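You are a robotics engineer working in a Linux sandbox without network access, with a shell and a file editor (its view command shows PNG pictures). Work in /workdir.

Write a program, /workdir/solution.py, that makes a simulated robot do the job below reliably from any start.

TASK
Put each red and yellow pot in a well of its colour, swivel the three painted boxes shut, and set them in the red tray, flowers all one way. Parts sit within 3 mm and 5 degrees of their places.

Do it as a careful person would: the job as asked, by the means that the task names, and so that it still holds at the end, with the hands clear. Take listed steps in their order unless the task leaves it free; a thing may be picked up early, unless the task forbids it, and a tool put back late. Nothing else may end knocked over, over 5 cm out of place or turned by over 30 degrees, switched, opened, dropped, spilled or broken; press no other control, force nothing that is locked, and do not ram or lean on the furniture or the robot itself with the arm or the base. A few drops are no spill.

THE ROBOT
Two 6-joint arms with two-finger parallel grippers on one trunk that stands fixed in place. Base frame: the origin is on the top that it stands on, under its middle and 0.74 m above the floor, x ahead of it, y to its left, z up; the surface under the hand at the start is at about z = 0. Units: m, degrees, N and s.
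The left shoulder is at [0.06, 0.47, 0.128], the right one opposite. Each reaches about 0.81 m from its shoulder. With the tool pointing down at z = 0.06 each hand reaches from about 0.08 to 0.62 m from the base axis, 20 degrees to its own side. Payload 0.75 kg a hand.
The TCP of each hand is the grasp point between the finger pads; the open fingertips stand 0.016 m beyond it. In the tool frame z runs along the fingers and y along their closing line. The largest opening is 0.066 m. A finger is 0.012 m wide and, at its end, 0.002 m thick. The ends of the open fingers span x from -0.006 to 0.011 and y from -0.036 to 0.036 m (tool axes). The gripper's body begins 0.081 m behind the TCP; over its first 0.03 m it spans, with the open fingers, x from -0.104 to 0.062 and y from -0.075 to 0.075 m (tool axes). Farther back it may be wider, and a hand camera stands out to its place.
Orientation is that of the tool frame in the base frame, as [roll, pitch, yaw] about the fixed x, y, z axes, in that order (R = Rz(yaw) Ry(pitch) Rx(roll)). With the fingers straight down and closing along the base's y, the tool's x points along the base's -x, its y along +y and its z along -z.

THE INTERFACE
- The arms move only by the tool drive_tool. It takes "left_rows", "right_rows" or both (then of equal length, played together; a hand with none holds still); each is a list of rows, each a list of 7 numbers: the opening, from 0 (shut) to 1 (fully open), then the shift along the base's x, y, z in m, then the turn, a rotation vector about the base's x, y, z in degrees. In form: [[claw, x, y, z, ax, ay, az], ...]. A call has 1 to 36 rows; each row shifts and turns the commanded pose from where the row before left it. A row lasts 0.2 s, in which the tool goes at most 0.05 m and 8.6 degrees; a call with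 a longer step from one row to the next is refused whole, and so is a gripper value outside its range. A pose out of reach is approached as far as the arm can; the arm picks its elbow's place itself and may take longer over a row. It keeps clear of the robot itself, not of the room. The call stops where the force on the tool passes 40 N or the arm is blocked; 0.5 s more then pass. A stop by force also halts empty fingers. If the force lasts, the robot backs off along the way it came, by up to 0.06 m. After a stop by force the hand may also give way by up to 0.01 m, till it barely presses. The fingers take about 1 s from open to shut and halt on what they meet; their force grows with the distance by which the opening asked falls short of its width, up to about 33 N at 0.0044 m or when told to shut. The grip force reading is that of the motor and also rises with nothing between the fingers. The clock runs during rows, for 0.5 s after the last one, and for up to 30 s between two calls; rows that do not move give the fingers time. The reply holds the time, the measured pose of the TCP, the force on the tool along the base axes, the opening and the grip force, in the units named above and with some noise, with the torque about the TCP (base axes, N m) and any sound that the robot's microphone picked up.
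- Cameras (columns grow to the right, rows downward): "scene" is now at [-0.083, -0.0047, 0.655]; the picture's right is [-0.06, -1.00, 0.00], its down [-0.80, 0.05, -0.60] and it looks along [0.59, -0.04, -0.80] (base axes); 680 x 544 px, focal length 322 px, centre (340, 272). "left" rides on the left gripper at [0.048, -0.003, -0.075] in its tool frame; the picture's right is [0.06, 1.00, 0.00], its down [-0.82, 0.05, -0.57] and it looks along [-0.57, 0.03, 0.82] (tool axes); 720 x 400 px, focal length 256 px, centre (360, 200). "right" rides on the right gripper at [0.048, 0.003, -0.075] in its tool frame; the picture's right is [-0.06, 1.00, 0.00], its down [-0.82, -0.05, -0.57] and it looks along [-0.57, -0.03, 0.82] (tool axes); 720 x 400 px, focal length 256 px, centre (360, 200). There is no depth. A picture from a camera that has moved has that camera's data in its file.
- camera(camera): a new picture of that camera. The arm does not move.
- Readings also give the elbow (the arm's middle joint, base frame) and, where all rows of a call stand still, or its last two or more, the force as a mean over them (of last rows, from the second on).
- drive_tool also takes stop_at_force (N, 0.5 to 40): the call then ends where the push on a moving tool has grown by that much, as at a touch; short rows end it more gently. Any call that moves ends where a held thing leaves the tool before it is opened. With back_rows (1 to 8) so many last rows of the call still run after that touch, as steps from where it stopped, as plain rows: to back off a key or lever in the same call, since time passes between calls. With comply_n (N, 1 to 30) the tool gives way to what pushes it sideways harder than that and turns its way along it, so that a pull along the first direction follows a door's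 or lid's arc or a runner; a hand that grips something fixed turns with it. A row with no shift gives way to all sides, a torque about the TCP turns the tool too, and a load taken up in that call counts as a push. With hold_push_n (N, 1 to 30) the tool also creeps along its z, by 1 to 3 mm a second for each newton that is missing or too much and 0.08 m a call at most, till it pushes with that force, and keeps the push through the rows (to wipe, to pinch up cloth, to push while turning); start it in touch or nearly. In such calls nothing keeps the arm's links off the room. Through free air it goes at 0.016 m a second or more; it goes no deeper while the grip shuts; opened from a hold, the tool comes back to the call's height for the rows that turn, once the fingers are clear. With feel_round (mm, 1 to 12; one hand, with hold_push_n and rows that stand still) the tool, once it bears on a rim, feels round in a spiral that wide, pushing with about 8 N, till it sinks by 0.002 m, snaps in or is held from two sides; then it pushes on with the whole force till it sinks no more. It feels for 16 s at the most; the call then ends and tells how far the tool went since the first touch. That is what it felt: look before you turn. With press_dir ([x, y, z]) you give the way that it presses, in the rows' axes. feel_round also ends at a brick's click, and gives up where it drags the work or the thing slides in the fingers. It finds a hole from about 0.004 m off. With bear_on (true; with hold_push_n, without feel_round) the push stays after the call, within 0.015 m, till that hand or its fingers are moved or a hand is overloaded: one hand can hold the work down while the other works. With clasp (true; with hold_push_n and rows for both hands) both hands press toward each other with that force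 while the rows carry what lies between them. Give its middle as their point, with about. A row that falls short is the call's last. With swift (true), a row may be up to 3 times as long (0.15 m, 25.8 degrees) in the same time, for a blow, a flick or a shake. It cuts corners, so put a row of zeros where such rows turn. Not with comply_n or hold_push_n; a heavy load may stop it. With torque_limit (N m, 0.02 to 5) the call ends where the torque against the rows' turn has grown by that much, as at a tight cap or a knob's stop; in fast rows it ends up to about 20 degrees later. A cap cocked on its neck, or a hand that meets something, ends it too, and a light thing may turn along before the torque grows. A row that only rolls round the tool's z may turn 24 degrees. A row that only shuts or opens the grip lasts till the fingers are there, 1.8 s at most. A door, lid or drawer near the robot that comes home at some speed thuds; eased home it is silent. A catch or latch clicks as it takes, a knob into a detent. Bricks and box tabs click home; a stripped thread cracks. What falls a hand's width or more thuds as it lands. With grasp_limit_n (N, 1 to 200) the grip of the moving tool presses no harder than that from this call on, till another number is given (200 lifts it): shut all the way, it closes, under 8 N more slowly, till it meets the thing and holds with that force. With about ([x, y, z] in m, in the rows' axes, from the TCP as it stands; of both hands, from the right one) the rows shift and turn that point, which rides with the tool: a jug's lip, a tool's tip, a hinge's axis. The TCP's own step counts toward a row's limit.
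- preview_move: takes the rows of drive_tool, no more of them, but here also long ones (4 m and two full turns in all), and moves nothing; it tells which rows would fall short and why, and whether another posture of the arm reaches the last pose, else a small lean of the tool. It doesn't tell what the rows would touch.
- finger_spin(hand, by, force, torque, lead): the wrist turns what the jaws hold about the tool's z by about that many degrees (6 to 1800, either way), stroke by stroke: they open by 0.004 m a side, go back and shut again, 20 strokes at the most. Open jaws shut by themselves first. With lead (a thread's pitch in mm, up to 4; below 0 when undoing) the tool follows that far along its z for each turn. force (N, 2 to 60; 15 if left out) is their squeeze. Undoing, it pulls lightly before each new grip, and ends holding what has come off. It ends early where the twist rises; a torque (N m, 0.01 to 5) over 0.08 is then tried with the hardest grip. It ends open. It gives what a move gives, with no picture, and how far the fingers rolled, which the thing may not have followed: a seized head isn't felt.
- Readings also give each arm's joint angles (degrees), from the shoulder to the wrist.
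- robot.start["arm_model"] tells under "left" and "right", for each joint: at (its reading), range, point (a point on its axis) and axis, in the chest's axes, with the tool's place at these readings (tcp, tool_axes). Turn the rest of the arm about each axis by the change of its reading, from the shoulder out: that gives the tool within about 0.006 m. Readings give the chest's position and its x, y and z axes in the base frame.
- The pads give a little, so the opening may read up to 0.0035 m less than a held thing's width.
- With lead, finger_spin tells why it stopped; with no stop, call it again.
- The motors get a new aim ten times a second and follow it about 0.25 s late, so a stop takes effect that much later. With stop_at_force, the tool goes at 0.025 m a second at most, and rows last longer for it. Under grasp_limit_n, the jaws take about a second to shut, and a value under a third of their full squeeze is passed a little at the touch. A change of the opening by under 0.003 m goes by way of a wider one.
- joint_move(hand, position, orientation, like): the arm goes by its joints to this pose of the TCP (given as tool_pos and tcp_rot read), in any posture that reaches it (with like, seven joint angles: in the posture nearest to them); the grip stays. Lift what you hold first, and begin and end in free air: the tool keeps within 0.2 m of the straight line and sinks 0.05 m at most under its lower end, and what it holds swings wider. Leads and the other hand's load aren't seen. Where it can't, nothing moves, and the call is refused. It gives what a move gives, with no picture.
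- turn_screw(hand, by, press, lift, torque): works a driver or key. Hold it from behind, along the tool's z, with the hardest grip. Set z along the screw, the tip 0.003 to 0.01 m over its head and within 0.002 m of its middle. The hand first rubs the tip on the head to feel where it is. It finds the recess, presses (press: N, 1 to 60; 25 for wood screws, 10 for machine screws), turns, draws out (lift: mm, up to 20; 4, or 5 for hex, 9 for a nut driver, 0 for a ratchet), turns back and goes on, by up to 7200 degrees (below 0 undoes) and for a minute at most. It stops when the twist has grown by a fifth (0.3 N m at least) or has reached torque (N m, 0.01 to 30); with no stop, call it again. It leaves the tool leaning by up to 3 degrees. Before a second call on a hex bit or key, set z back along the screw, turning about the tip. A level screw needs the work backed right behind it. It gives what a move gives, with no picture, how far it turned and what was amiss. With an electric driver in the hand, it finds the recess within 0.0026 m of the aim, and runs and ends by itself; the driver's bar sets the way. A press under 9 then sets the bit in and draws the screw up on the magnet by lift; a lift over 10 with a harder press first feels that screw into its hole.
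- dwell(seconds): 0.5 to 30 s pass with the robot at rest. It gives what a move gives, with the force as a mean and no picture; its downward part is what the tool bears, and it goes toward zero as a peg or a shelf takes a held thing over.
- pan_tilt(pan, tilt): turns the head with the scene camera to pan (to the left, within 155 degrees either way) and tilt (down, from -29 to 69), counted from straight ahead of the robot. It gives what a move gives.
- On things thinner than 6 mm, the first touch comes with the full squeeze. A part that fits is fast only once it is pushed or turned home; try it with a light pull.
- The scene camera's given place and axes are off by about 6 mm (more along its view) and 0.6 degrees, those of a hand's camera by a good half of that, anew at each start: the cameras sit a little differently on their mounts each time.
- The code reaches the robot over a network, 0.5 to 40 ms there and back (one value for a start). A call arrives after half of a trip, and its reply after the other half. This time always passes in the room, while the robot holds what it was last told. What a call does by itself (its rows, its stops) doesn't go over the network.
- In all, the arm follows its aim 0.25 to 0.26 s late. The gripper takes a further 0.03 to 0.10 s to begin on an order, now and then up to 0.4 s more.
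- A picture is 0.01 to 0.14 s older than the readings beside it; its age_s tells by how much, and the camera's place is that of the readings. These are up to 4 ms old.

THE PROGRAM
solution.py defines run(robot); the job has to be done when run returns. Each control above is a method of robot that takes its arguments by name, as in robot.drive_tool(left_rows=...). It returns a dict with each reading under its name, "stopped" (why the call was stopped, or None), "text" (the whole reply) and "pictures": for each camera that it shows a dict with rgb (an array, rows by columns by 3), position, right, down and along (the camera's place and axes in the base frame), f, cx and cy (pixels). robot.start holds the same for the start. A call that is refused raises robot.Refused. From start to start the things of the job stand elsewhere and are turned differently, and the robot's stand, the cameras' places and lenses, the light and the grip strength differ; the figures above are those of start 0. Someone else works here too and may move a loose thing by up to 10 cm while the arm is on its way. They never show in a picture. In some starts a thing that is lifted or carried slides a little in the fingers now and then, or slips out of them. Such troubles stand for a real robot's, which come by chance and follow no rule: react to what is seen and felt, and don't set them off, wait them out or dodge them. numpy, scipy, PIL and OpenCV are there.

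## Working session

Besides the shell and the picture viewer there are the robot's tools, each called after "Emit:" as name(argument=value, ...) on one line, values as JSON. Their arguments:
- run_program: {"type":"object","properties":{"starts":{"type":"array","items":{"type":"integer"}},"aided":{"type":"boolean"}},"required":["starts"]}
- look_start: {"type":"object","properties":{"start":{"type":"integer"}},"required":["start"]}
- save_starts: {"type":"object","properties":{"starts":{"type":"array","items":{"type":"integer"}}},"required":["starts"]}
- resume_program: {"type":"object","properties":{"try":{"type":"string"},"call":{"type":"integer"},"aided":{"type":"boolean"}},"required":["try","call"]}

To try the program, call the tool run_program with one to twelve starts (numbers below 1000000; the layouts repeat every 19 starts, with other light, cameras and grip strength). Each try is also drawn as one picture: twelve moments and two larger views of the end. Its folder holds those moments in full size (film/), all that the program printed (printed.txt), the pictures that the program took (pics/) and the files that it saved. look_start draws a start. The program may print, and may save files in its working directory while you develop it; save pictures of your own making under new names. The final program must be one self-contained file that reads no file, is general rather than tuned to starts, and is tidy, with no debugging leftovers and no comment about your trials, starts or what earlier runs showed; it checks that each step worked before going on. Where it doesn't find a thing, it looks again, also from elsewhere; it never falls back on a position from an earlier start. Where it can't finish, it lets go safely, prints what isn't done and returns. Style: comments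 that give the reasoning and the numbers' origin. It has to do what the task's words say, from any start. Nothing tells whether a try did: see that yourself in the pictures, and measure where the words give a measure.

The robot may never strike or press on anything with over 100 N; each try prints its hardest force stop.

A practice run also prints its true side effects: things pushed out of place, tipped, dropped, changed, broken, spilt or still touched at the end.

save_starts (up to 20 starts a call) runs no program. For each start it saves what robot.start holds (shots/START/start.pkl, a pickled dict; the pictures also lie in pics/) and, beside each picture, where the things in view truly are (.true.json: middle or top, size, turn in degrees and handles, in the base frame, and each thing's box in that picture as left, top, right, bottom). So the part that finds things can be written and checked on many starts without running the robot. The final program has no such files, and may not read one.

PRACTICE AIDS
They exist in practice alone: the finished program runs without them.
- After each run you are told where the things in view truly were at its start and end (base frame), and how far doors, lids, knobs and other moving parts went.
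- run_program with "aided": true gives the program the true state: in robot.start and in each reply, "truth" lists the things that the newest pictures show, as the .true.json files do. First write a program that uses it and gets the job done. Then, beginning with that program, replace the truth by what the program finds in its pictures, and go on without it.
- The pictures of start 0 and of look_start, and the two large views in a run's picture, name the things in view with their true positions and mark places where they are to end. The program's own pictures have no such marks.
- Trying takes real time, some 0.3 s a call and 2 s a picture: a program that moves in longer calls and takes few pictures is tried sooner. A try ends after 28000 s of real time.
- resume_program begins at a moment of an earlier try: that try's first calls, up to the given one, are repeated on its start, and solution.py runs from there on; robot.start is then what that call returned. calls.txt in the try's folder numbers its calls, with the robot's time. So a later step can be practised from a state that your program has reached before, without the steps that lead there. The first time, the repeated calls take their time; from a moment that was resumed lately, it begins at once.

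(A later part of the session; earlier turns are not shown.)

View /workdir/v/a.png

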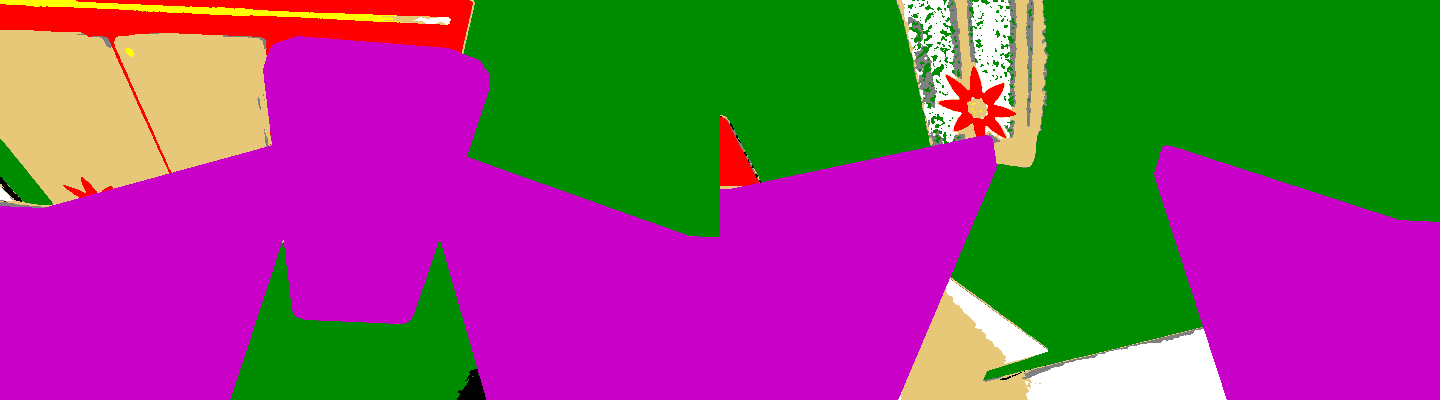

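```bash
cd /workdir/dev; cat top.py geo.py kin.py lab.py shapes.py view.py
```

```text
"""Fills three swivel-lid boxes with red and yellow pots, shuts them, and sets them in the tray, flowers one way.

The job runs in rounds. Both arms draw back, the scene camera surveys the table, and the planner picks one step:
a pot into a well, a lid shut, a box into a pocket, or something carried aside to make room or to hand it over.
Since every round starts from a new picture, a thing that was moved or dropped is simply found again.

The scene camera is good to a centimetre or two and the joint readings to a few millimetres, while a pocket leaves
1.3 mm. So each step is guided and checked by the hand's own camera: the parts' edges are fitted to its picture,
and the same fits teach the errors of the arm's readings. Units are metres and radians unless a name says otherwise.
"""
import copy
import functools
import itertools

import cv2
import numpy as np
from scipy.linalg import block_diag
from scipy.ndimage import map_coordinates
from scipy.spatial.transform import Rotation
# ---- Rotations and kinematics ----

UP = np.array([0.0, 0.0, 1.0])


def unit(v):
    return np.asarray(v, float) / np.linalg.norm(v)


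def rotvec(R):
    return Rotation.from_matrix(R).as_rotvec()


def turn(vector):
    return Rotation.from_rotvec(vector).as_matrix()


def rz(angle):
    c, s = np.cos(angle), np.sin(angle)
    return np.array([[c, -s, 0.0], [s, c, 0.0], [0.0, 0.0, 1.0]])


def wrap(angle):
    return (angle + np.pi) % (2 * np.pi) - np.pi
class Chain:
    """Kinematics of one arm, from the joint axes that the robot reports."""

    def __init__(self, model, chest):
        real = [0, 1, 3, 4, 5, 6]                       # the third of the seven joints is a dummy
        self.at = np.radians(np.array(model["at"])[real])
        self.range = np.radians(np.array(model["range"])[real])
        self.points = np.array(model["point"])[real] + chest
        self.axes = np.array([unit(model["axis"][i]) for i in real])
        self.tcp = np.array(model["tcp"]) + chest
        self.tool = Rotation.from_matrix(np.array(model["tool_axes"]).T).as_matrix()
        self.shoulder = self.points[1]

    def links(self, q):
        """Tool position and rotation, and every joint's point and axis, at joint angles q."""
        turns = Rotation.from_rotvec(self.axes * (q - self.at)[:, None]).as_matrix()
        R, t, points, axes = np.eye(3), np.zeros(3), [], []
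        for spin, point, axis in zip(turns, self.points, self.axes):
            points.append(R @ point + t)
            axes.append(R @ axis)
            t = t + R @ (point - spin @ point)
            R = R @ spin
        return R @ self.tcp + t, R @ self.tool, np.array(points), np.array(axes)

    def forward(self, q):
        return self.links(q)[:2]

    def jacobian(self, q):
        p, _, points, axes = self.links(q)
        return np.vstack([np.cross(axes, p - points).T, axes.T])

    def inverse(self, p, R, q):
        """Joint angles nearest to q for this tool pose (damped Newton steps), or None."""
        q = np.array(q, float)
        for _ in range(40):
            at, turned, points, axes = self.links(q)
            miss = np.r_[p - at, rotvec(R @ turned.T)]
            if np.abs(miss).max() < 2e-6:
                return q
            J = np.vstack([np.cross(axes, at - points).T, axes.T])
            step = np.linalg.solve(J.T @ J + 1e-6 * np.eye(6), J.T @ miss)
            q += step * min(1.0, 0.5 / np.abs(step).max())
        return None
# ---- Colours ----

OTHER, TABLE, WOOD, RED, YELLOW, DARK, WHITE, HIDDEN = range(8)
COLOUR_NAME = {RED: "red", YELLOW: "yellow"}


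def classify(rgb):
    """Colour class of every pixel. The green table is the white balance and the exposure meter."""
    # Log ratios of red and of blue to green do not change in a shadow. The offset keeps dark grain out of them.
    # The limits lie midway between the colours of cloth, pine, paint and paper in the cameras' pictures.
    soft = cv2.GaussianBlur(rgb, (0, 0), 0.6) + 6.0
    u, v = np.log(soft[..., 0] / soft[..., 1]), np.log(soft[..., 2] / soft[..., 1])
    green = (u < -0.02) & (u > -0.35) & (v < -0.08) & (v > -0.42) & (soft[..., 1] > 50)
    if green.mean() > 0.02:
        u0, v0, level = np.median(u[green]), np.median(v[green]), np.median(soft[..., 1][green])
    else:
        u0, v0, level = -0.14, -0.22, 110.0     # the cloth in neutral light
    u, v, light = u - u0, v - v0, soft.max(2) / level
    label = np.full(u.shape, OTHER, np.uint8)
    label[(u > 0.11) & (v < 0.06) & (light > 0.45)] = WOOD
    label[(u > 0.05) & (v >= 0.06) & (light > 1.1)] = WHITE
    label[(u > 0.05) & (v >= 0.02) & (light < 0.7)] = DARK
    label[light < 0.22] = DARK
    label[(np.abs(u + 0.01) <= 0.11) & (np.abs(v) < 0.11) & (light >= 0.22)] = TABLE
    label[(u > 0.2) & (v < -0.42)] = YELLOW
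    label[(u > 0.72) & (v > -0.55)] = RED
    label[u > 1.0] = RED
    return label
# ---- The parts ----

# Dimensions of the parts in metres, measured in close pictures. A box's x runs from its yellow
# well to its red one; the lid opens counter-clockwise about the pivot, and its flower ends up at +x.
BOX_HALF = np.array([0.0494, 0.0239])
BOX_TOP, LID_TOP = 0.0263, 0.0327
PIVOT = np.array([-0.0451, -0.0194, 0.0])
LID_OPEN = np.radians(130.0)
FLOWER = np.array([0.024, 0.0, LID_TOP])
WELL_X = {RED: 0.0229, YELLOW: -0.0229}
WELL_R, RING_R, WELL_FLOOR = 0.0198, 0.0221, 0.0025
POT_R, POT_H, MOUTH_R, RIM_R = 0.0165, 0.017, 0.0098, 0.013
TRAY_HALF = np.array([0.066, 0.108])               # x along the pockets, y across them
TRAY_TOP, POCKET_FLOOR = 0.016, 0.004
POCKET_HALF = np.array([0.0507, 0.0253])
POCKET_Y = (-0.068, 0.0, 0.068)
STRIPE_X, STRIPE_HALF = 0.0591, np.array([0.0012, 0.100])


def ring(radius, z, count, x=0.0):
    a = np.arange(count) * 2 * np.pi / count
    return np.c_[x + radius * np.cos(a), radius * np.sin(a), np.full(count, z)]


def rectangle(half, z, centre=(0.0, 0.0), corner=0.0):
    """Counter-clockwise corner points; rounded corners get three points each."""
    points = []
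    for k, sign in enumerate([(1, 1), (-1, 1), (-1, -1), (1, -1)]):
        for a in (np.pi / 2 * (k + np.array([0.0, 0.5, 1.0])) if corner else [0.0]):
            points.append(centre + sign * (half - corner) + corner * np.array([np.cos(a), np.sin(a)]))
    return np.c_[points, np.full(len(points), z)]


def prism(half, low, high, corner=0.0):
    return np.vstack([rectangle(half, low, corner=corner), rectangle(half, high, corner=corner)])


def along(polygon, spacing):
    """Points spread along a closed polygon, and the polygon's direction at each."""
    points, directions = [], []
    for a, b in zip(polygon, np.roll(polygon, -1, 0)):
        count = int(round(np.linalg.norm(b - a) / spacing))
        if count:
            points.append(a + (b - a) * ((np.arange(count) + 0.5) / count)[:, None])
            directions.append(np.tile(unit(b - a), (count, 1)))
    if not points:
        return np.zeros((0, 3)), np.zeros((0, 3))
    return np.vstack(points), np.vstack(directions)


def swivel(points, lid):
    """Points of the shut lid, carried round the pivot to the opening angle."""
    return (points - PIVOT) @ rz(lid).T + PIVOT


BODY = prism(BOX_HALF, 0.0, BOX_TOP)
LID = prism(BOX_HALF + 0.0003, BOX_TOP + 0.0003, LID_TOP, corner=0.004)
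TRAY = prism(TRAY_HALF, 0.0, TRAY_TOP)
POT = np.vstack([ring(r, z, 40) for r, z in [(0.012, 0.0), (0.015, 0.003), (0.0163, 0.006), (POT_R, 0.0085),
                                             (0.0163, 0.011), (0.015, 0.0145), (RIM_R, POT_H)]])
# ---- Pictures: fitting edges and rating colours ----

class View:
    """A picture, its colour classes, and the camera's place and axes (rows: right, down, along)."""

    def __init__(self, picture, place=None, axes=None):
        self.rgb = picture["rgb"].astype(np.float32)
        self.label = classify(self.rgb)
        self.f, self.centre = picture["f"], np.array([picture["cx"] - 0.5, picture["cy"] - 0.5])
        self.place = np.array(picture["position"], float) if place is None else place
        if axes is None:
            axes = Rotation.from_matrix([picture["right"], picture["down"], picture["along"]]).as_matrix()
        self.axes = axes

    def fringe(self):
        """How far from a thing's edge the colours are pure again: about two pixels, and the search's own coarseness."""
        return 0.0035 + 2.4 * self.place[2] / self.f

    def redness(self, points):
        """Mean log ratio of red to green at these points; NaN if most of them are hidden."""
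        at = self.project(points).astype(np.float32)[None]
        colour = cv2.remap(self.rgb, at[..., 0], at[..., 1], cv2.INTER_LINEAR)[0] + 6.0
        seen = self.labels(at[0]) != HIDDEN
        return np.log(colour[seen, 0] / colour[seen, 1]).mean() if seen.mean() > 0.5 else np.nan

    def pixel(self, seen):
        """Pixels of points given in the camera's frame."""
        return self.centre + self.f * seen[..., :2] / np.maximum(seen[..., 2:], 0.005)

    def project(self, points):
        return self.pixel((points - self.place) @ self.axes.T)

    def lift(self, pixels, z):
        """Where the rays through these pixels meet the level z."""
        rays = np.c_[(np.atleast_2d(pixels) - self.centre) / self.f, np.ones(len(np.atleast_2d(pixels)))] @ self.axes
        return self.place + rays * ((z - self.place[2]) / np.minimum(rays[:, 2], -1e-3))[:, None]

    def labels(self, pixels):
        rows, cols = self.label.shape
        u, v = np.rint(pixels[..., 0]).astype(int), np.rint(pixels[..., 1]).astype(int)
        inside = (u >= 0) & (u < cols) & (v >= 0) & (v < rows)
        return np.where(inside, self.label[np.clip(v, 0, rows - 1), np.clip(u, 0, cols - 1)], HIDDEN)

    def hide(self, polygon, margin=0):
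        """Leave this part of the picture out of all further fits and ratings."""
        mask = np.zeros(self.label.shape, np.uint8)
        corners = np.rint(np.clip(polygon, -5000, 5000)).astype(np.int32)
        cv2.fillPoly(mask, [corners], 1)
        if margin:
            cv2.polylines(mask, [corners], True, 1, 2 * margin + 1)
        self.label[mask > 0] = HIDDEN


def hull(pixels):
    """Indices of the outline of a convex body, counter-clockwise as the picture shows it."""
    return cv2.convexHull(pixels.astype(np.float32), clockwise=True, returnPoints=False).ravel()


def within(polygon, pixels, margin=0.0):
    """Which pixels lie in a convex outline (as hull orders it), widened by the margin."""
    side = np.roll(polygon, -1, 0) - polygon
    outward = np.c_[-side[:, 1], side[:, 0]] / (np.linalg.norm(side, axis=1)[:, None] + 1e-9)
    return (pixels @ outward.T - (polygon * outward).sum(1) < margin).all(1)


def among(labels, classes):
    table = np.zeros(8, bool)
    table[list(classes)] = True
    return table[labels]


# Kinds of edges: (classes just inside, classes just outside, colour weights of which the inside has more).
PALE = (WOOD, WHITE)
VISIBLE = (OTHER, TABLE, WOOD, RED, YELLOW, DARK, WHITE)
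EDGES = {
    "wood": (PALE, (TABLE, RED, DARK, OTHER), None),
    "lid": (PALE, VISIBLE, (0.0, 1.0, 0.0)),
    "tray": ((RED,), (TABLE, DARK, OTHER), None),
    "pocket": ((RED, DARK), (RED,), (-1.0, 0.0, 0.0)),
    "stripe": (VISIBLE, (RED,), (0.0, 1.0, 0.0)),
    ("ring", RED): (PALE + (RED,), PALE + (YELLOW,), (1.0, -1.0, 0.0)),
    ("ring", YELLOW): (PALE + (YELLOW,), PALE + (RED,), (0.0, 1.0, -1.0)),
    ("well", RED): (VISIBLE, PALE + (RED,), (-1.0, 1.0, 0.0)),
    ("well", YELLOW): (VISIBLE, PALE + (YELLOW,), (0.0, -1.0, 1.0)),
    ("pot", RED): ((RED,), (TABLE, DARK, OTHER) + PALE, None),
    ("pot", YELLOW): ((YELLOW,), (TABLE, DARK, OTHER, RED) + PALE, None),
    ("lip", RED): ((RED,) + PALE, VISIBLE, (1.0, 0.0, 0.0)),
    ("lip", YELLOW): ((YELLOW,) + PALE, VISIBLE, (1.0, 1.0, 0.0)),
    ("mouth", RED): ((RED, DARK, OTHER), (RED,) + PALE, (-1.0, 0.0, 0.0)),
    ("mouth", YELLOW): ((YELLOW, DARK, OTHER, RED), (YELLOW,) + PALE, (-1.0, -1.0, 0.0)),
}


def find_edges(view, pixels, normals, kind, reach):
    """Offsets (px, along the normals) of the nearest fitting edges; NaN where there is none."""
    inner, outer, weights = EDGES[kind]
    s = np.arange(-reach - 2.5, reach + 2.51, 0.5)
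    at = pixels[:, None] + normals[:, None] * s[:, None]
    colour = cv2.remap(view.rgb, at[..., 0].astype(np.float32), at[..., 1].astype(np.float32), cv2.INTER_LINEAR)
    label = view.labels(at)
    step = colour[:, 3:-7] - colour[:, 7:-3]            # across two pixels
    strength = np.linalg.norm(step, axis=2) if weights is None else step @ np.array(weights)
    gap = 5 if weights is None else 2                   # mixed colours reach 2.5 px, but painted lines are thinner
    count = len(s) - 10
    valid = among(label[:, 5 - gap:5 - gap + count], inner) & among(label[:, 5 + gap:5 + gap + count], outer)
    peak = np.zeros_like(valid)
    peak[:, 1:-1] = (strength[:, 1:-1] >= strength[:, :-2]) & (strength[:, 1:-1] > strength[:, 2:])
    merit = np.where(valid & peak & (strength > 10), np.sqrt(np.abs(strength)) * np.exp(-(s[5:-5] / reach) ** 2), 0.0)
    # A parabola through the best step and its neighbours places the edge between the samples.
    k = np.clip(merit.argmax(1), 1, count - 2)
    i = np.arange(len(k))
    a, b, c = strength[i, k - 1], strength[i, k], strength[i, k + 1]
    offset = s[5:-5][k] + 0.25 * (a - c) / np.minimum(a - 2 * b + c, -1e-6)
    return np.where(merit[i, k] > 0, offset, np.nan)


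def outline(view, solid, seen, spacing):
    """Points and directions along a solid's silhouette, and the silhouette's corners in the picture."""
    order = hull(view.pixel(seen))
    return along(solid[order], spacing), view.pixel(seen[order])


def box_edges(view, R, t, lid, in_pocket):
    """Groups of (kind, points, directions, on the lid) that the camera can see of a box. In a pocket its
    sides are shaded and take on the tray's red, so only the top faces' edges can be relied on."""
    def pixels(points, on_lid=False):
        return view.pixel((swivel(points, lid) if on_lid else points) @ R.T + t)

    (points, ways), body = outline(view, BODY, BODY @ R.T + t, 0.003)
    (lid_points, lid_ways), cover = outline(view, LID, swivel(LID, lid) @ R.T + t, 0.003)
    if in_pocket:
        points, ways = along(BODY[BODY[:, 2] == BOX_TOP], 0.003)
        keep = ~within(cover, pixels(points), 2.0)
        groups = [("lid", points[keep], ways[keep], False), ("lid", *along(LID[LID[:, 2] == LID_TOP], 0.003), True)]
    else:
        margin = 0.0 if lid < 0.1 else 2.0
        keep, keep_lid = ~within(cover, pixels(points), margin), ~within(body, pixels(lid_points, True), margin)
        groups = [("wood", points[keep], ways[keep], False), ("wood", lid_points[keep_lid], lid_ways[keep_lid], True)]
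    for colour, x in WELL_X.items():
        for name, radius in (("ring", RING_R), ("well", WELL_R)):
            points, ways = along(ring(radius, BOX_TOP, 36, x), 0.0035)
            keep = ~within(cover, pixels(points), 3.0)
            groups.append(((name, colour), points[keep], ways[keep], False))
    return groups


def tray_edges(view, R, t):
    spacing = 0.004 if np.linalg.norm(t) > 0.35 else 0.002      # a hand's camera sees only short pieces, but large
    groups = [("tray", *outline(view, TRAY, TRAY @ R.T + t, spacing)[0], False)]
    for y in POCKET_Y:
        groups.append(("pocket", *along(rectangle(POCKET_HALF, TRAY_TOP, (0.0, y)), 1.5 * spacing), False))
    for x in (-STRIPE_X, STRIPE_X):
        groups.append(("stripe", *along(rectangle(STRIPE_HALF, TRAY_TOP, (x, 0.0)), 2 * spacing), False))
    return groups


def pot_edges(view, R, t, pot):
    """In a well only the rim shows; elsewhere the outline does, and the mouth if it faces the camera."""
    lips = [((name, pot.colour), *along(pot.posed(ring(radius, POT_H, 24)), radius / 3.8), False)
            for name, radius in (("mouth", MOUTH_R), ("lip", RIM_R))]
    if pot.in_well:
        return lips
    foot, mouth = pot.posed(np.array([[0.0, 0.0, 0.0], [0.0, 0.0, POT_H]])) @ R.T + t
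    body = pot.posed(POT)
    belly = ("pot", pot.colour), *outline(view, body, body @ R.T + t, 0.0025)[0], False
    return [belly, lips[0]] if unit(foot - mouth) @ unit(mouth) > 0.3 else [belly]


class Fit:
    """Slides a shape's edges onto the picture's. pose(x) gives the shape's (R, t, lid) in the camera's frame;
    x is sought round the guess, with the spread as its covariance, in rounds of ever shorter reach (px).
    share is the part of the edges that fit, and surprise the squared distance from the guess in spreads."""

    def __init__(self, view, edges, pose, guess, spread, reaches):
        self.x, self.found, self.share, self.merit = np.array(guess, float), 0, 0.0, -np.inf
        self.covariance, self.surprise = spread, 0.0
        prior = np.linalg.inv(spread)
        for reach in reaches:
            if not self.match(view, edges, pose, reach):
                return
            for _ in range(2):
                miss = self.miss(view, pose, self.x)
                J = np.array([self.miss(view, pose, self.x + 1e-5 * e) - miss for e in np.eye(len(guess))]).T / 1e-5
                # Cauchy weights shed wrong edges. Neighbouring edge points err together, by about
                # 0.4 px, so every 5 count as one.
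                weight = 1 / (1 + (miss / (0.3 * reach)) ** 2) / (5 * 0.4 ** 2)
                self.covariance = np.linalg.inv(J.T @ (J * weight[:, None]) + prior)
                self.x -= self.covariance @ (J.T @ (weight * miss) + prior @ (self.x - guess))
        self.found = int((np.abs(self.miss(view, pose, self.x)) < 1.0).sum())
        self.share, self.merit = self.found / self.sought, self.found - 0.5 * (self.sought - self.found)
        self.pose, self.surprise = pose(self.x), (self.x - guess) @ prior @ (self.x - guess)

    def match(self, view, edges, pose, reach):
        """Pair the shape's visible edge points with edges in the picture; false if too few pair up."""
        R, t, lid = pose(self.x)
        rows, self.sought = [], 0
        for kind, points, ways, on_lid in edges(view, R, t, lid):
            if not len(points):
                continue
            a, b = (view.pixel((swivel(p, lid) if on_lid else p) @ R.T + t) for p in (points, points + 1e-4 * ways))
            way = (b - a) / (np.linalg.norm(b - a, axis=1)[:, None] + 1e-12)
            normals = np.c_[-way[:, 1], way[:, 0]]
            open_ = (view.labels(a + 3 * normals) != HIDDEN) & (view.labels(a - 3 * normals) != HIDDEN)
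            offset = find_edges(view, a, normals, kind, reach)
            good = open_ & np.isfinite(offset)
            self.sought += int(open_.sum())
            rows.append(np.c_[points, np.full(len(a), on_lid), a + normals * offset[:, None], normals][good])
        self.rows = np.vstack(rows) if rows else np.zeros((0, 8))
        return len(self.rows) >= 8

    def miss(self, view, pose, x):
        """How far (px) each paired point lies from its edge."""
        R, t, lid = pose(x)
        points = np.where(self.rows[:, 3:4] > 0, swivel(self.rows[:, :3], lid), self.rows[:, :3])
        return ((view.pixel(points @ R.T + t) - self.rows[:, 4:6]) * self.rows[:, 6:8]).sum(1)


def reward(**values):
    """A table of what each colour class counts for at a probe."""
    names = dict(other=OTHER, table=TABLE, wood=WOOD, red=RED, yellow=YELLOW, dark=DARK, white=WHITE)
    table = np.zeros(8, np.float32)
    for name, value in values.items():
        table[names[name]] = value
    return table


def surround(half, top, gap, spacing):
    """Pairs of points beside a block, at its foot and its top: from any side one of a pair is in view."""
    points = along(rectangle(half + gap, 0.0), spacing)[0]
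    return np.stack([points, points + [0, 0, top]], 1)


def box_probes(lid, gap):
    """Groups of (points, reward of each colour class there, weight) by which a box is recognised."""
    def clear(points, lid_too):
        flat = points.reshape(len(points), -1)[:, :3]
        local = swivel(flat, -lid) if lid_too else flat
        return (np.abs(local[:, :2]) > BOX_HALF + 0.6 * gap).any(1)

    wood = reward(wood=1, white=0.6, yellow=0.3, table=-1, red=-0.5)
    beside = reward(wood=-1, white=-0.3, table=1, red=0.6, yellow=0.3, other=0.3, dark=0.2)
    rim = along(rectangle(BOX_HALF - 0.003, BOX_TOP), 0.012)[0]
    cover = np.vstack([along(rectangle(BOX_HALF - 0.003, LID_TOP), 0.012)[0], ring(0.012, LID_TOP, 6, -0.02)])
    around, around_lid = surround(BOX_HALF, BOX_TOP, gap, 0.014), surround(BOX_HALF, LID_TOP, gap, 0.014)
    around_lid[:, 0, 2] = BOX_TOP if lid > 0.5 else 0.0
    around_lid = swivel(around_lid, lid)
    outside = np.vstack([around[clear(around, True)], around_lid[clear(around_lid, False)]])
    groups = [(np.vstack([rim, swivel(cover, lid)])[:, None], wood, 1.0), (outside, beside, 1.0),
              (swivel(ring(0.0065, 0.0, 8) + FLOWER, lid)[:, None], reward(red=1, wood=0.2, white=0.1, table=-1), 0.25)]
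    for colour, x in WELL_X.items():
        well = np.vstack([ring(0.012, BOX_TOP, 8, x), ring(0.004, BOX_TOP, 3, x)])
        if lid > 1.9 or (lid > 0.9 and colour == RED):
            paint = dict(red=1, yellow=-1) if colour == RED else dict(red=-1, yellow=1)
            groups.append((well[:, None], reward(wood=0.5, other=0.3, white=0.3, table=-1, **paint), 0.25))
    return groups


def tray_probes(gap, taken=()):
    """Its red rim, something else round it, and a pale lid over each pocket that is taken."""
    rim = along(rectangle(TRAY_HALF - 0.003, TRAY_TOP), 0.012)[0]
    groups = [(rim[:, None], reward(red=1, wood=0.2, dark=0.2, table=-1), 1.0),
              (surround(TRAY_HALF, TRAY_TOP, gap, 0.012), reward(red=-1, table=1, wood=0.5, other=0.5, dark=0.2), 1.0)]
    for index in taken:
        lid = along(rectangle(BOX_HALF - 0.002, POCKET_FLOOR + LID_TOP, (0.0, POCKET_Y[index])), 0.008)[0]
        groups.append((lid[:, None], reward(wood=1, white=0.8, red=-1, table=-1), 0.5))
    return groups


def pot_probes(colour):
    """A disc of its colour, which ends 4 mm beyond the pot's belly."""
    name, other = ("red", "yellow") if colour == RED else ("yellow", "red")
    inside = np.vstack([ring(0.013, POT_H / 2, 14), ring(0.006, POT_H / 2, 6)])
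    outside = np.stack([ring(0.0205, 0.002, 20), ring(0.0205, POT_H - 0.002, 20)], 1)
    return [(inside[:, None], reward(table=-1, white=-0.3, **{name: 1, other: -1}), 1.0),
            (outside, reward(table=1, wood=0.4, other=0.5, dark=0.3, **{name: -1, other: 0.5}), 1.0)]


def rate(view, probes, spots, yaw):
    """How well the picture shows the probed shape at each of the spots (n, 3): 1 at best, 0 if unseen."""
    total = np.zeros(len(spots))
    middles = (spots - view.place) @ view.axes.T
    for points, table, weight in probes:
        offsets = points @ (view.axes @ rz(yaw)).T
        total += weight * table[view.labels(view.pixel(middles[:, None, None] + offsets))].max(2).mean(1)
    return total / sum(weight for _, _, weight in probes)


def search(view, probes, spots, yaws):
    """For every spot the best rating and the yaw that gives it."""
    ratings = np.array([rate(view, probes, spots, yaw) for yaw in yaws])
    return ratings.max(0), np.asarray(yaws)[ratings.argmax(0)]


def grid(centre, radius, spacing, z=0.0):
    """Evenly spaced spots within a circle."""
    steps = np.arange(-int(radius / spacing), int(radius / spacing) + 1) * spacing
    offsets = np.stack(np.meshgrid(steps, steps), -1).reshape(-1, 2)
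    offsets = offsets[np.linalg.norm(offsets, axis=1) <= radius + 1e-9]
    return np.c_[offsets + centre[:2], np.full(len(offsets), z)]
```

```bash
cd /workdir/dev; cat hand.py things.py survey.py
```

```text
# ---- The hand ----

# The fingers in the tool's frame, measured in the hand cameras' pictures: their ends, and how
# their edges run per metre of height above the end.
TIP_Z, TIP_NEAR, TIP_FAR, TIP_THICK = 0.016, 0.0088, -0.0017, 0.002
TIP = np.array([(TIP_NEAR + TIP_FAR) / 2, 0.0, TIP_Z])      # midway between the fingertips
OUTER_EDGE, INNER_EDGE = np.array([0.21, 0.42, -1.0]), np.array([-0.365, 0.10, -1.0])


def finger_outline(opening, side):
    """One finger's contour as its camera sees it, from the knuckle round the tip and back."""
    near, far = np.array([TIP_NEAR, opening / 2, TIP_Z]), np.array([TIP_FAR, opening / 2, TIP_Z])
    knuckle = near + [0, 0.0005, 0] + 0.054 * OUTER_EDGE
    points = [knuckle + [0, 0.08, 0], knuckle, near + [0, 0.0005, 0], near, far, far + 0.085 * INNER_EDGE,
              far + 0.085 * INNER_EDGE + [0, 0.2, 0]]
    return np.array(points) * [1, side, 1]


def locate_mount(view, place, axes, opening):
    """The hand camera's true place in the tool's frame, from the open fingertips in its picture."""
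    light = cv2.GaussianBlur(view.rgb.max(2), (0, 0), 0.7)
    points, normals = [], []
    for side in (-1, 1):
        _, knuckle, outer, near, far, root, _ = finger_outline(opening, side)
        for a, b in ((outer + 0.25 * (knuckle - outer), outer), (near, far), (far, far + 0.15 * (root - far))):
            line = a + (b - a) * np.linspace(0.1, 0.9, 12)[:, None]
            way = unit(np.diff(view.pixel((np.array([a, b]) - place) @ axes.T), axis=0)[0])
            points.append(line)
            normals.append(np.tile(side * np.array([-way[1], way[0]]), (12, 1)))
    points, normals = np.vstack(points), np.vstack(normals)

    def contrast(shifts, gap):
        at = view.pixel((points - place - shifts[:, None]) @ axes.T)
        outside, inside = (map_coordinates(light, (at + s * gap * normals)[..., ::-1].transpose(2, 0, 1), order=1)
                           for s in (1, -1))
        return np.tanh(np.log((outside + 5) / (inside + 5)) / 1.5).mean(1)

    best = np.zeros(3)
    for radius, gap in ((0.012, 3.0), (0.002, 1.2), (0.0004, 0.8)):     # the mount is off by a few millimetres
        steps = np.linspace(-radius, radius, 17)
        shifts = best + np.stack(np.meshgrid(steps, steps, steps), -1).reshape(-1, 3)
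        best = shifts[contrast(shifts, gap).argmax()]
    return place + best


@functools.lru_cache(maxsize=64)
def finger_points(millimetres):
    """Points on the outside of both fingers at this opening."""
    points = []
    for h in (0.0, 0.006, 0.012, 0.02, 0.03, 0.045, 0.06, 0.08):
        near, far = TIP_NEAR - TIP[0] + OUTER_EDGE[0] * h, TIP_FAR - TIP[0] + INNER_EDGE[0] * h
        inner = millimetres / 2000
        outer = inner + TIP_THICK + min(OUTER_EDGE[1] * h, 0.024)       # the flare ends at the knuckle
        points += [(x, side * y, -h) for side in (-1, 1)
                   for x, y in ((near, outer), (0.0, outer), (far, outer), (near, inner), (far, inner))]
    return np.array(points)


# The gripper's body within the spans that the task gives, split up as the other hand's camera shows
# it: the rail, the camera, the bracket opposite the camera, and the wrist.
HAND_BODY = np.vstack([along(rectangle(np.array(half), -h, (x, 0.0)), 0.028)[0] for half, h, x in [
    ((0.035, 0.078), 0.095, 0.0), ((0.035, 0.078), 0.125, 0.0), ((0.018, 0.025), 0.082, 0.044),
    ((0.04, 0.04), 0.097, -0.068), ((0.05, 0.045), 0.135, -0.09),
    ((0.045, 0.045), 0.19, 0.0), ((0.045, 0.045), 0.25, 0.0)]])


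def hand_points(opening):
    """Points on the outside of a hand, from its fingertips in the tool's axes."""
    return np.vstack([finger_points(int(round(opening * 1000))), HAND_BODY])
# ---- The things of the job ----

class Thing:
    """A part of the job: the middle of its foot, its turn about the vertical and, for a box, its lid's angle."""
    round, on_tray = False, False
    yaw_spread = 0.1        # how well its yaw is guessed before an edge fit
    handicap = 0            # by how many edge points its fit must beat a likelier guess

    def __init__(self, at, yaw=0.0, lid=0.0):
        self.at, self.yaw, self.lid = np.array(at, float), yaw, lid

    def world(self, points):
        return points @ rz(self.yaw).T + self.at

    def local(self, points):
        return (points - self.at) @ rz(self.yaw)

    def moved(self, at, yaw=None, lid=None):
        """A copy that stands elsewhere."""
        other = copy.copy(self)
        Thing.__init__(other, at, self.yaw if yaw is None else yaw, self.lid if lid is None else lid)
        return other

    def following(self, before, after):
        """This thing as it would stand if it went along with another, from before to after."""
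        return self.moved(after.world(before.local(self.at)), self.yaw + after.yaw - before.yaw)

    def apart(self, other):
        return np.linalg.norm(self.at[:2] - other.at[:2])

    def clear_of(self, others, distance):
        return all(self.apart(other) > distance for other in others)

    def facing(self, view):
        return self

    def hide_in(self, view, margin):
        for solid in self.solids():
            seen = (self.world(solid) - view.place) @ view.axes.T
            if seen[:, 2].min() > 0.02:
                pixels = view.pixel(seen)
                view.hide(pixels[hull(pixels)], margin)


class Box(Thing):
    name, width = "box", 2 * BOX_HALF[1]
    least_share = 0.5       # of its edges must fit; shadows and neighbours may spoil the rest

    def __init__(self, at, yaw=0.0, lid=0.0):
        super().__init__(at, yaw, lid)
        # Only a close look with a hand's camera makes a box count as filled, shut or seated.
        self.filled, self.shut, self.seated = {RED: False, YELLOW: False}, False, False
        self.checked = True                             # false while it is unknown what its wells hold
        self.confirmed = False                          # seen seated since a hand was last among the pockets
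        self.pocket = None                              # the pocket that it is in or over
        self.on_tray = False

    def probes(self, gap):
        return box_probes(self.lid, gap)

    def edges(self, view, R, t, lid):
        return box_edges(view, R, t, lid, self.pocket is not None)

    def solids(self):
        return [BODY, swivel(LID, self.lid)]

    def skin(self):
        """Points round its underside."""
        foot = np.vstack([along(rectangle(BOX_HALF, 0.0), 0.016)[0], rectangle(BOX_HALF, 0.0)])
        return np.vstack([foot, swivel(foot + BOX_TOP * UP, self.lid)])

    def blocks(self):
        """What the hands must keep clear of: (middle, yaw, half sizes, rounding, top)."""
        return [(self.at, self.yaw, BOX_HALF, 0.0, self.at[2] + BOX_TOP),
                (self.world(swivel(np.zeros(3), self.lid)), self.yaw + self.lid, BOX_HALF, 0.0, self.at[2] + LID_TOP)]

    def facing(self, view):
        """A shut box has the same outline both ways round; the flower tells which is right."""
        petals = ring(0.008, 0.0, 16) + FLOWER
        if self.lid < 0.15 and view.redness(self.world(petals * [-1, 1, 1])) > view.redness(self.world(petals)) + 0.05:
            return self.moved(self.at, wrap(self.yaw + np.pi))
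        return self

    def well(self, colour, z):
        return self.world(np.array([WELL_X[colour], 0.0, z]))


class Tray(Thing):
    name, least_share = "tray", 0.45
    taken = ()                          # the pockets that hold a box

    def probes(self, gap):
        return tray_probes(gap, self.taken)

    def edges(self, view, R, t, lid):
        return tray_edges(view, R, t)

    def solids(self):
        return [TRAY]

    def blocks(self):
        return [(self.at, self.yaw, TRAY_HALF, 0.0, TRAY_TOP)]

    def pocket(self, index):
        return self.world(np.array([0.0, POCKET_Y[index], POCKET_FLOOR]))


class Pot(Thing):
    """A pot that has been dropped may lie on its side (one quarter turn from upright, its mouth toward its yaw)
    or stand on its head (two)."""
    round, width, least_share = True, 2 * POT_R, 0.55

    def __init__(self, at, colour, quarters=0, yaw=0.0, in_well=False):
        super().__init__(at, yaw)
        self.colour, self.quarters, self.in_well, self.name = colour, quarters, in_well, COLOUR_NAME[colour] + " pot"
        self.middle = np.array([0.0, 0.0, POT_R if quarters == 1 else POT_H / 2])
        self.yaw_spread, self.handicap = (0.1, 6) if quarters == 1 else (1e-4, 0)

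    def posed(self, points):
        return (points - [0.0, 0.0, POT_H / 2]) @ turn([0.0, self.quarters * np.pi / 2, 0.0]).T + self.middle

    def probes(self, gap):
        return pot_probes(self.colour)

    def edges(self, view, R, t, lid):
        return pot_edges(view, R, t, self)

    def solids(self):
        return [self.posed(POT)]

    def skin(self):
        return ring(POT_R, 0.0, 10)

    def blocks(self):
        return [(self.at, 0.0, np.zeros(2), POT_R, self.at[2] + 2 * self.middle[2])]
# ---- Finding things on the table ----

# The table is mapped in cells of 4 mm, as far as the arms reach and the leaflets stand.
CELL = 0.004
MAP_X, MAP_Y = np.arange(-0.06, 0.92, CELL), np.arange(-0.72, 0.72, CELL)
CELLS = np.stack(np.meshgrid(MAP_X, MAP_Y, [0.0], indexing="ij"), -1)[:, :, 0]
LEVEL = 0.02                    # height of one layer of the obstacle map
LEAFLET_LEAN = 0.5              # the leaflets recede by 0.6 m per metre of height; a little less is assumed


def cell_of(points):
    return (np.clip(np.rint((points[..., 0] - MAP_X[0]) / CELL), 0, len(MAP_X) - 1).astype(int),
            np.clip(np.rint((points[..., 1] - MAP_Y[0]) / CELL), 0, len(MAP_Y) - 1).astype(int))


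def distance_to(mask):
    return cv2.distanceTransform((~mask).astype(np.uint8), cv2.DIST_L2, 5) * CELL


def find_backdrop(view):
    """Cells behind the foot of a leaflet or the wall: there the table is covered over at least
    0.12 by 0.26 m, which is more than any part of the job covers."""
    covered = (view.labels(view.project(CELLS)) != TABLE) & (CELLS[..., 0] > 0.3)
    size = (int(0.26 / CELL) | 1, int(0.12 / CELL) | 1)
    core = cv2.blur(covered.astype(np.float32), size) > 0.985
    return covered & (cv2.dilate(core.astype(np.uint8), np.ones(size[::-1], np.uint8)) > 0)


def swept(view):
    """Cells where no pot stands, because it would cover cloth that the picture shows."""
    return cv2.blur((view.labels(view.project(CELLS + [0, 0, POT_H / 2])) == TABLE).astype(np.float32), (5, 5)) > 0.2


def peaks(ratings, spots, apart, count):
    """Indices of the best-rated spots that lie apart from each other."""
    chosen, ratings = [], ratings.copy()
    while len(chosen) < count and len(ratings) and ratings.max() > 0:
        chosen.append(ratings.argmax())
        ratings[np.linalg.norm(spots - spots[chosen[-1]], axis=1) < apart] = 0
    return chosen


def spots_showing(view, allowed, classes, z, radius, share, step):
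    """Allowed cells round which, at this height, at least the given share has these colours."""
    shown = among(view.labels(view.project(CELLS + [0, 0, z])), classes).astype(np.float32)
    good = allowed & (cv2.blur(shown, (int(2 * radius / CELL) | 1,) * 2) >= share)
    return CELLS[::step, ::step][good[::step, ::step]]


def polish(view, thing, radius, turn_range):
    """The best-rated place and turn near those of the thing, and that rating."""
    spots = grid(thing.at, radius, radius / 4, thing.at[2])
    turns = np.linspace(-turn_range, turn_range, 7 if turn_range else 1)
    ratings, yaws = search(view, thing.probes(view.fringe()), spots, thing.yaw + turns)
    best = ratings > ratings.max() - 0.02
    return thing.moved(spots[best].mean(0), yaws[best].mean()), ratings.max()


def likely(view, thing, radius, turn_range, count):
    """Several well-rated places and turns near those of the thing, as (rating, thing), the best first."""
    spots = grid(thing.at, radius, 0.004, thing.at[2])
    turns = [0.0] if thing.round else np.linspace(-turn_range, turn_range, 5 + 2 * int(turn_range / 0.1))
    ratings, yaws = search(view, thing.probes(view.fringe()), spots, thing.yaw + np.array(turns))
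    return [(ratings[k], thing.moved(spots[k], yaws[k])) for k in peaks(ratings, spots, 0.006, count)]


def settle(view, thing):
    """The thing with its edges fitted to the scene picture, and the share of them that fit."""
    def pose(x):
        return view.axes @ rz(x[2]), view.axes @ (np.r_[x[:2], thing.at[2]] - view.place), x[3]

    fit = Fit(view, thing.edges, pose, np.r_[thing.at[:2], thing.yaw, thing.lid],
              np.diag([0.004, 0.004, 0.08, 0.1]) ** 2, (3, 2, 1.5, 1.5))
    return thing.moved(np.r_[fit.x[:2], thing.at[2]], wrap(fit.x[2]), fit.x[3]), fit.share


def find_boxes(view, allowed, lids, count):
    """Up to so many boxes, with their lids near one of these angles. Colours propose them and edges confirm them;
    the limits allow for a box that is a third hidden."""
    near_wood = among(view.labels(view.project(CELLS + [0, 0, BOX_TOP])), PALE).astype(np.float32)
    allowed = allowed & (cv2.blur(near_wood, (15, 15)) > 0.12)
    spots = spots_showing(view, allowed, set(VISIBLE) - {TABLE}, BOX_TOP, 0.014, 0.75, 2)
    found = []
    for lid in lids if len(spots) else []:
        ratings, yaws = search(view, box_probes(lid, view.fringe()), spots, np.radians(np.arange(0, 360, 7.5)))
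        for k in peaks(ratings, spots, 0.03, 7):
            box, _ = polish(view, Box(spots[k], yaws[k], lid), 0.006, 0.1)
            box, rating = polish(view, box, 0.003, 0.04)
            if rating > 0.62:
                box, box.share = settle(view, box.facing(view))
                box.rating = rating
                # A lid alone passes for a shut box, so an open one is credited with its larger area.
                if box.share > 0.42:
                    found.append(((rating - 0.5) * box.share * (1 + np.clip(box.lid, 0, 1.2)), box))
    boxes = []
    for _, box in sorted(found, key=lambda pair: -pair[0]):
        middles = np.array([block[0] for block in box.blocks()])
        if len(boxes) < count and all(gap_to(other.blocks(), middles).min() > 0.012 for other in boxes):
            boxes.append(box)
    return boxes


def find_tray(view, allowed):
    """The tray, or None. It is the only large red thing, so a weak rating will do."""
    spots = spots_showing(view, allowed, (RED,), TRAY_TOP, 0.08, 0.08, 2)
    if not len(spots):
        return None
    ratings, yaws = search(view, tray_probes(view.fringe()), spots, np.radians(np.arange(-90, 90, 5)))
    tray, rating = polish(view, Tray(spots[ratings.argmax()], yaws[ratings.argmax()]), 0.008, 0.06)
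    return settle(view, tray)[0] if rating > 0.45 else None


def find_pots(view, allowed, colour):
    """Everything that looks like a pot of this colour, the likeliest first."""
    spots = spots_showing(view, allowed, (colour,), POT_H / 2, 0.012, 0.2, 1)
    pots = []
    for k in peaks(rate(view, pot_probes(colour), spots, 0.0), spots, 0.026, 8):
        pot, rating = polish(view, Pot(spots[k], colour), 0.004, 0.0)
        pot, pot.share = settle(view, pot)
        pot.rating = rating
        if rating > 0.3:
            pots.append(pot)
    return sorted(pots, key=lambda pot: -pot.rating)


def gap_to(blocks, points):
    """Distance of each point from the nearest block; below zero inside one."""
    gap = np.full(points.shape[:-1], 1.0)
    for middle, yaw, half, rounding, top in blocks:
        beyond = np.abs((points[..., :2] - middle[:2]) @ rz(yaw)[:2, :2]) - half
        flat = np.hypot(*np.moveaxis(np.maximum(beyond, 0), -1, 0)) + np.minimum(beyond.max(-1), 0) - rounding
        gap = np.minimum(gap, np.maximum(flat, points[..., 2] - top))
    return gap
```

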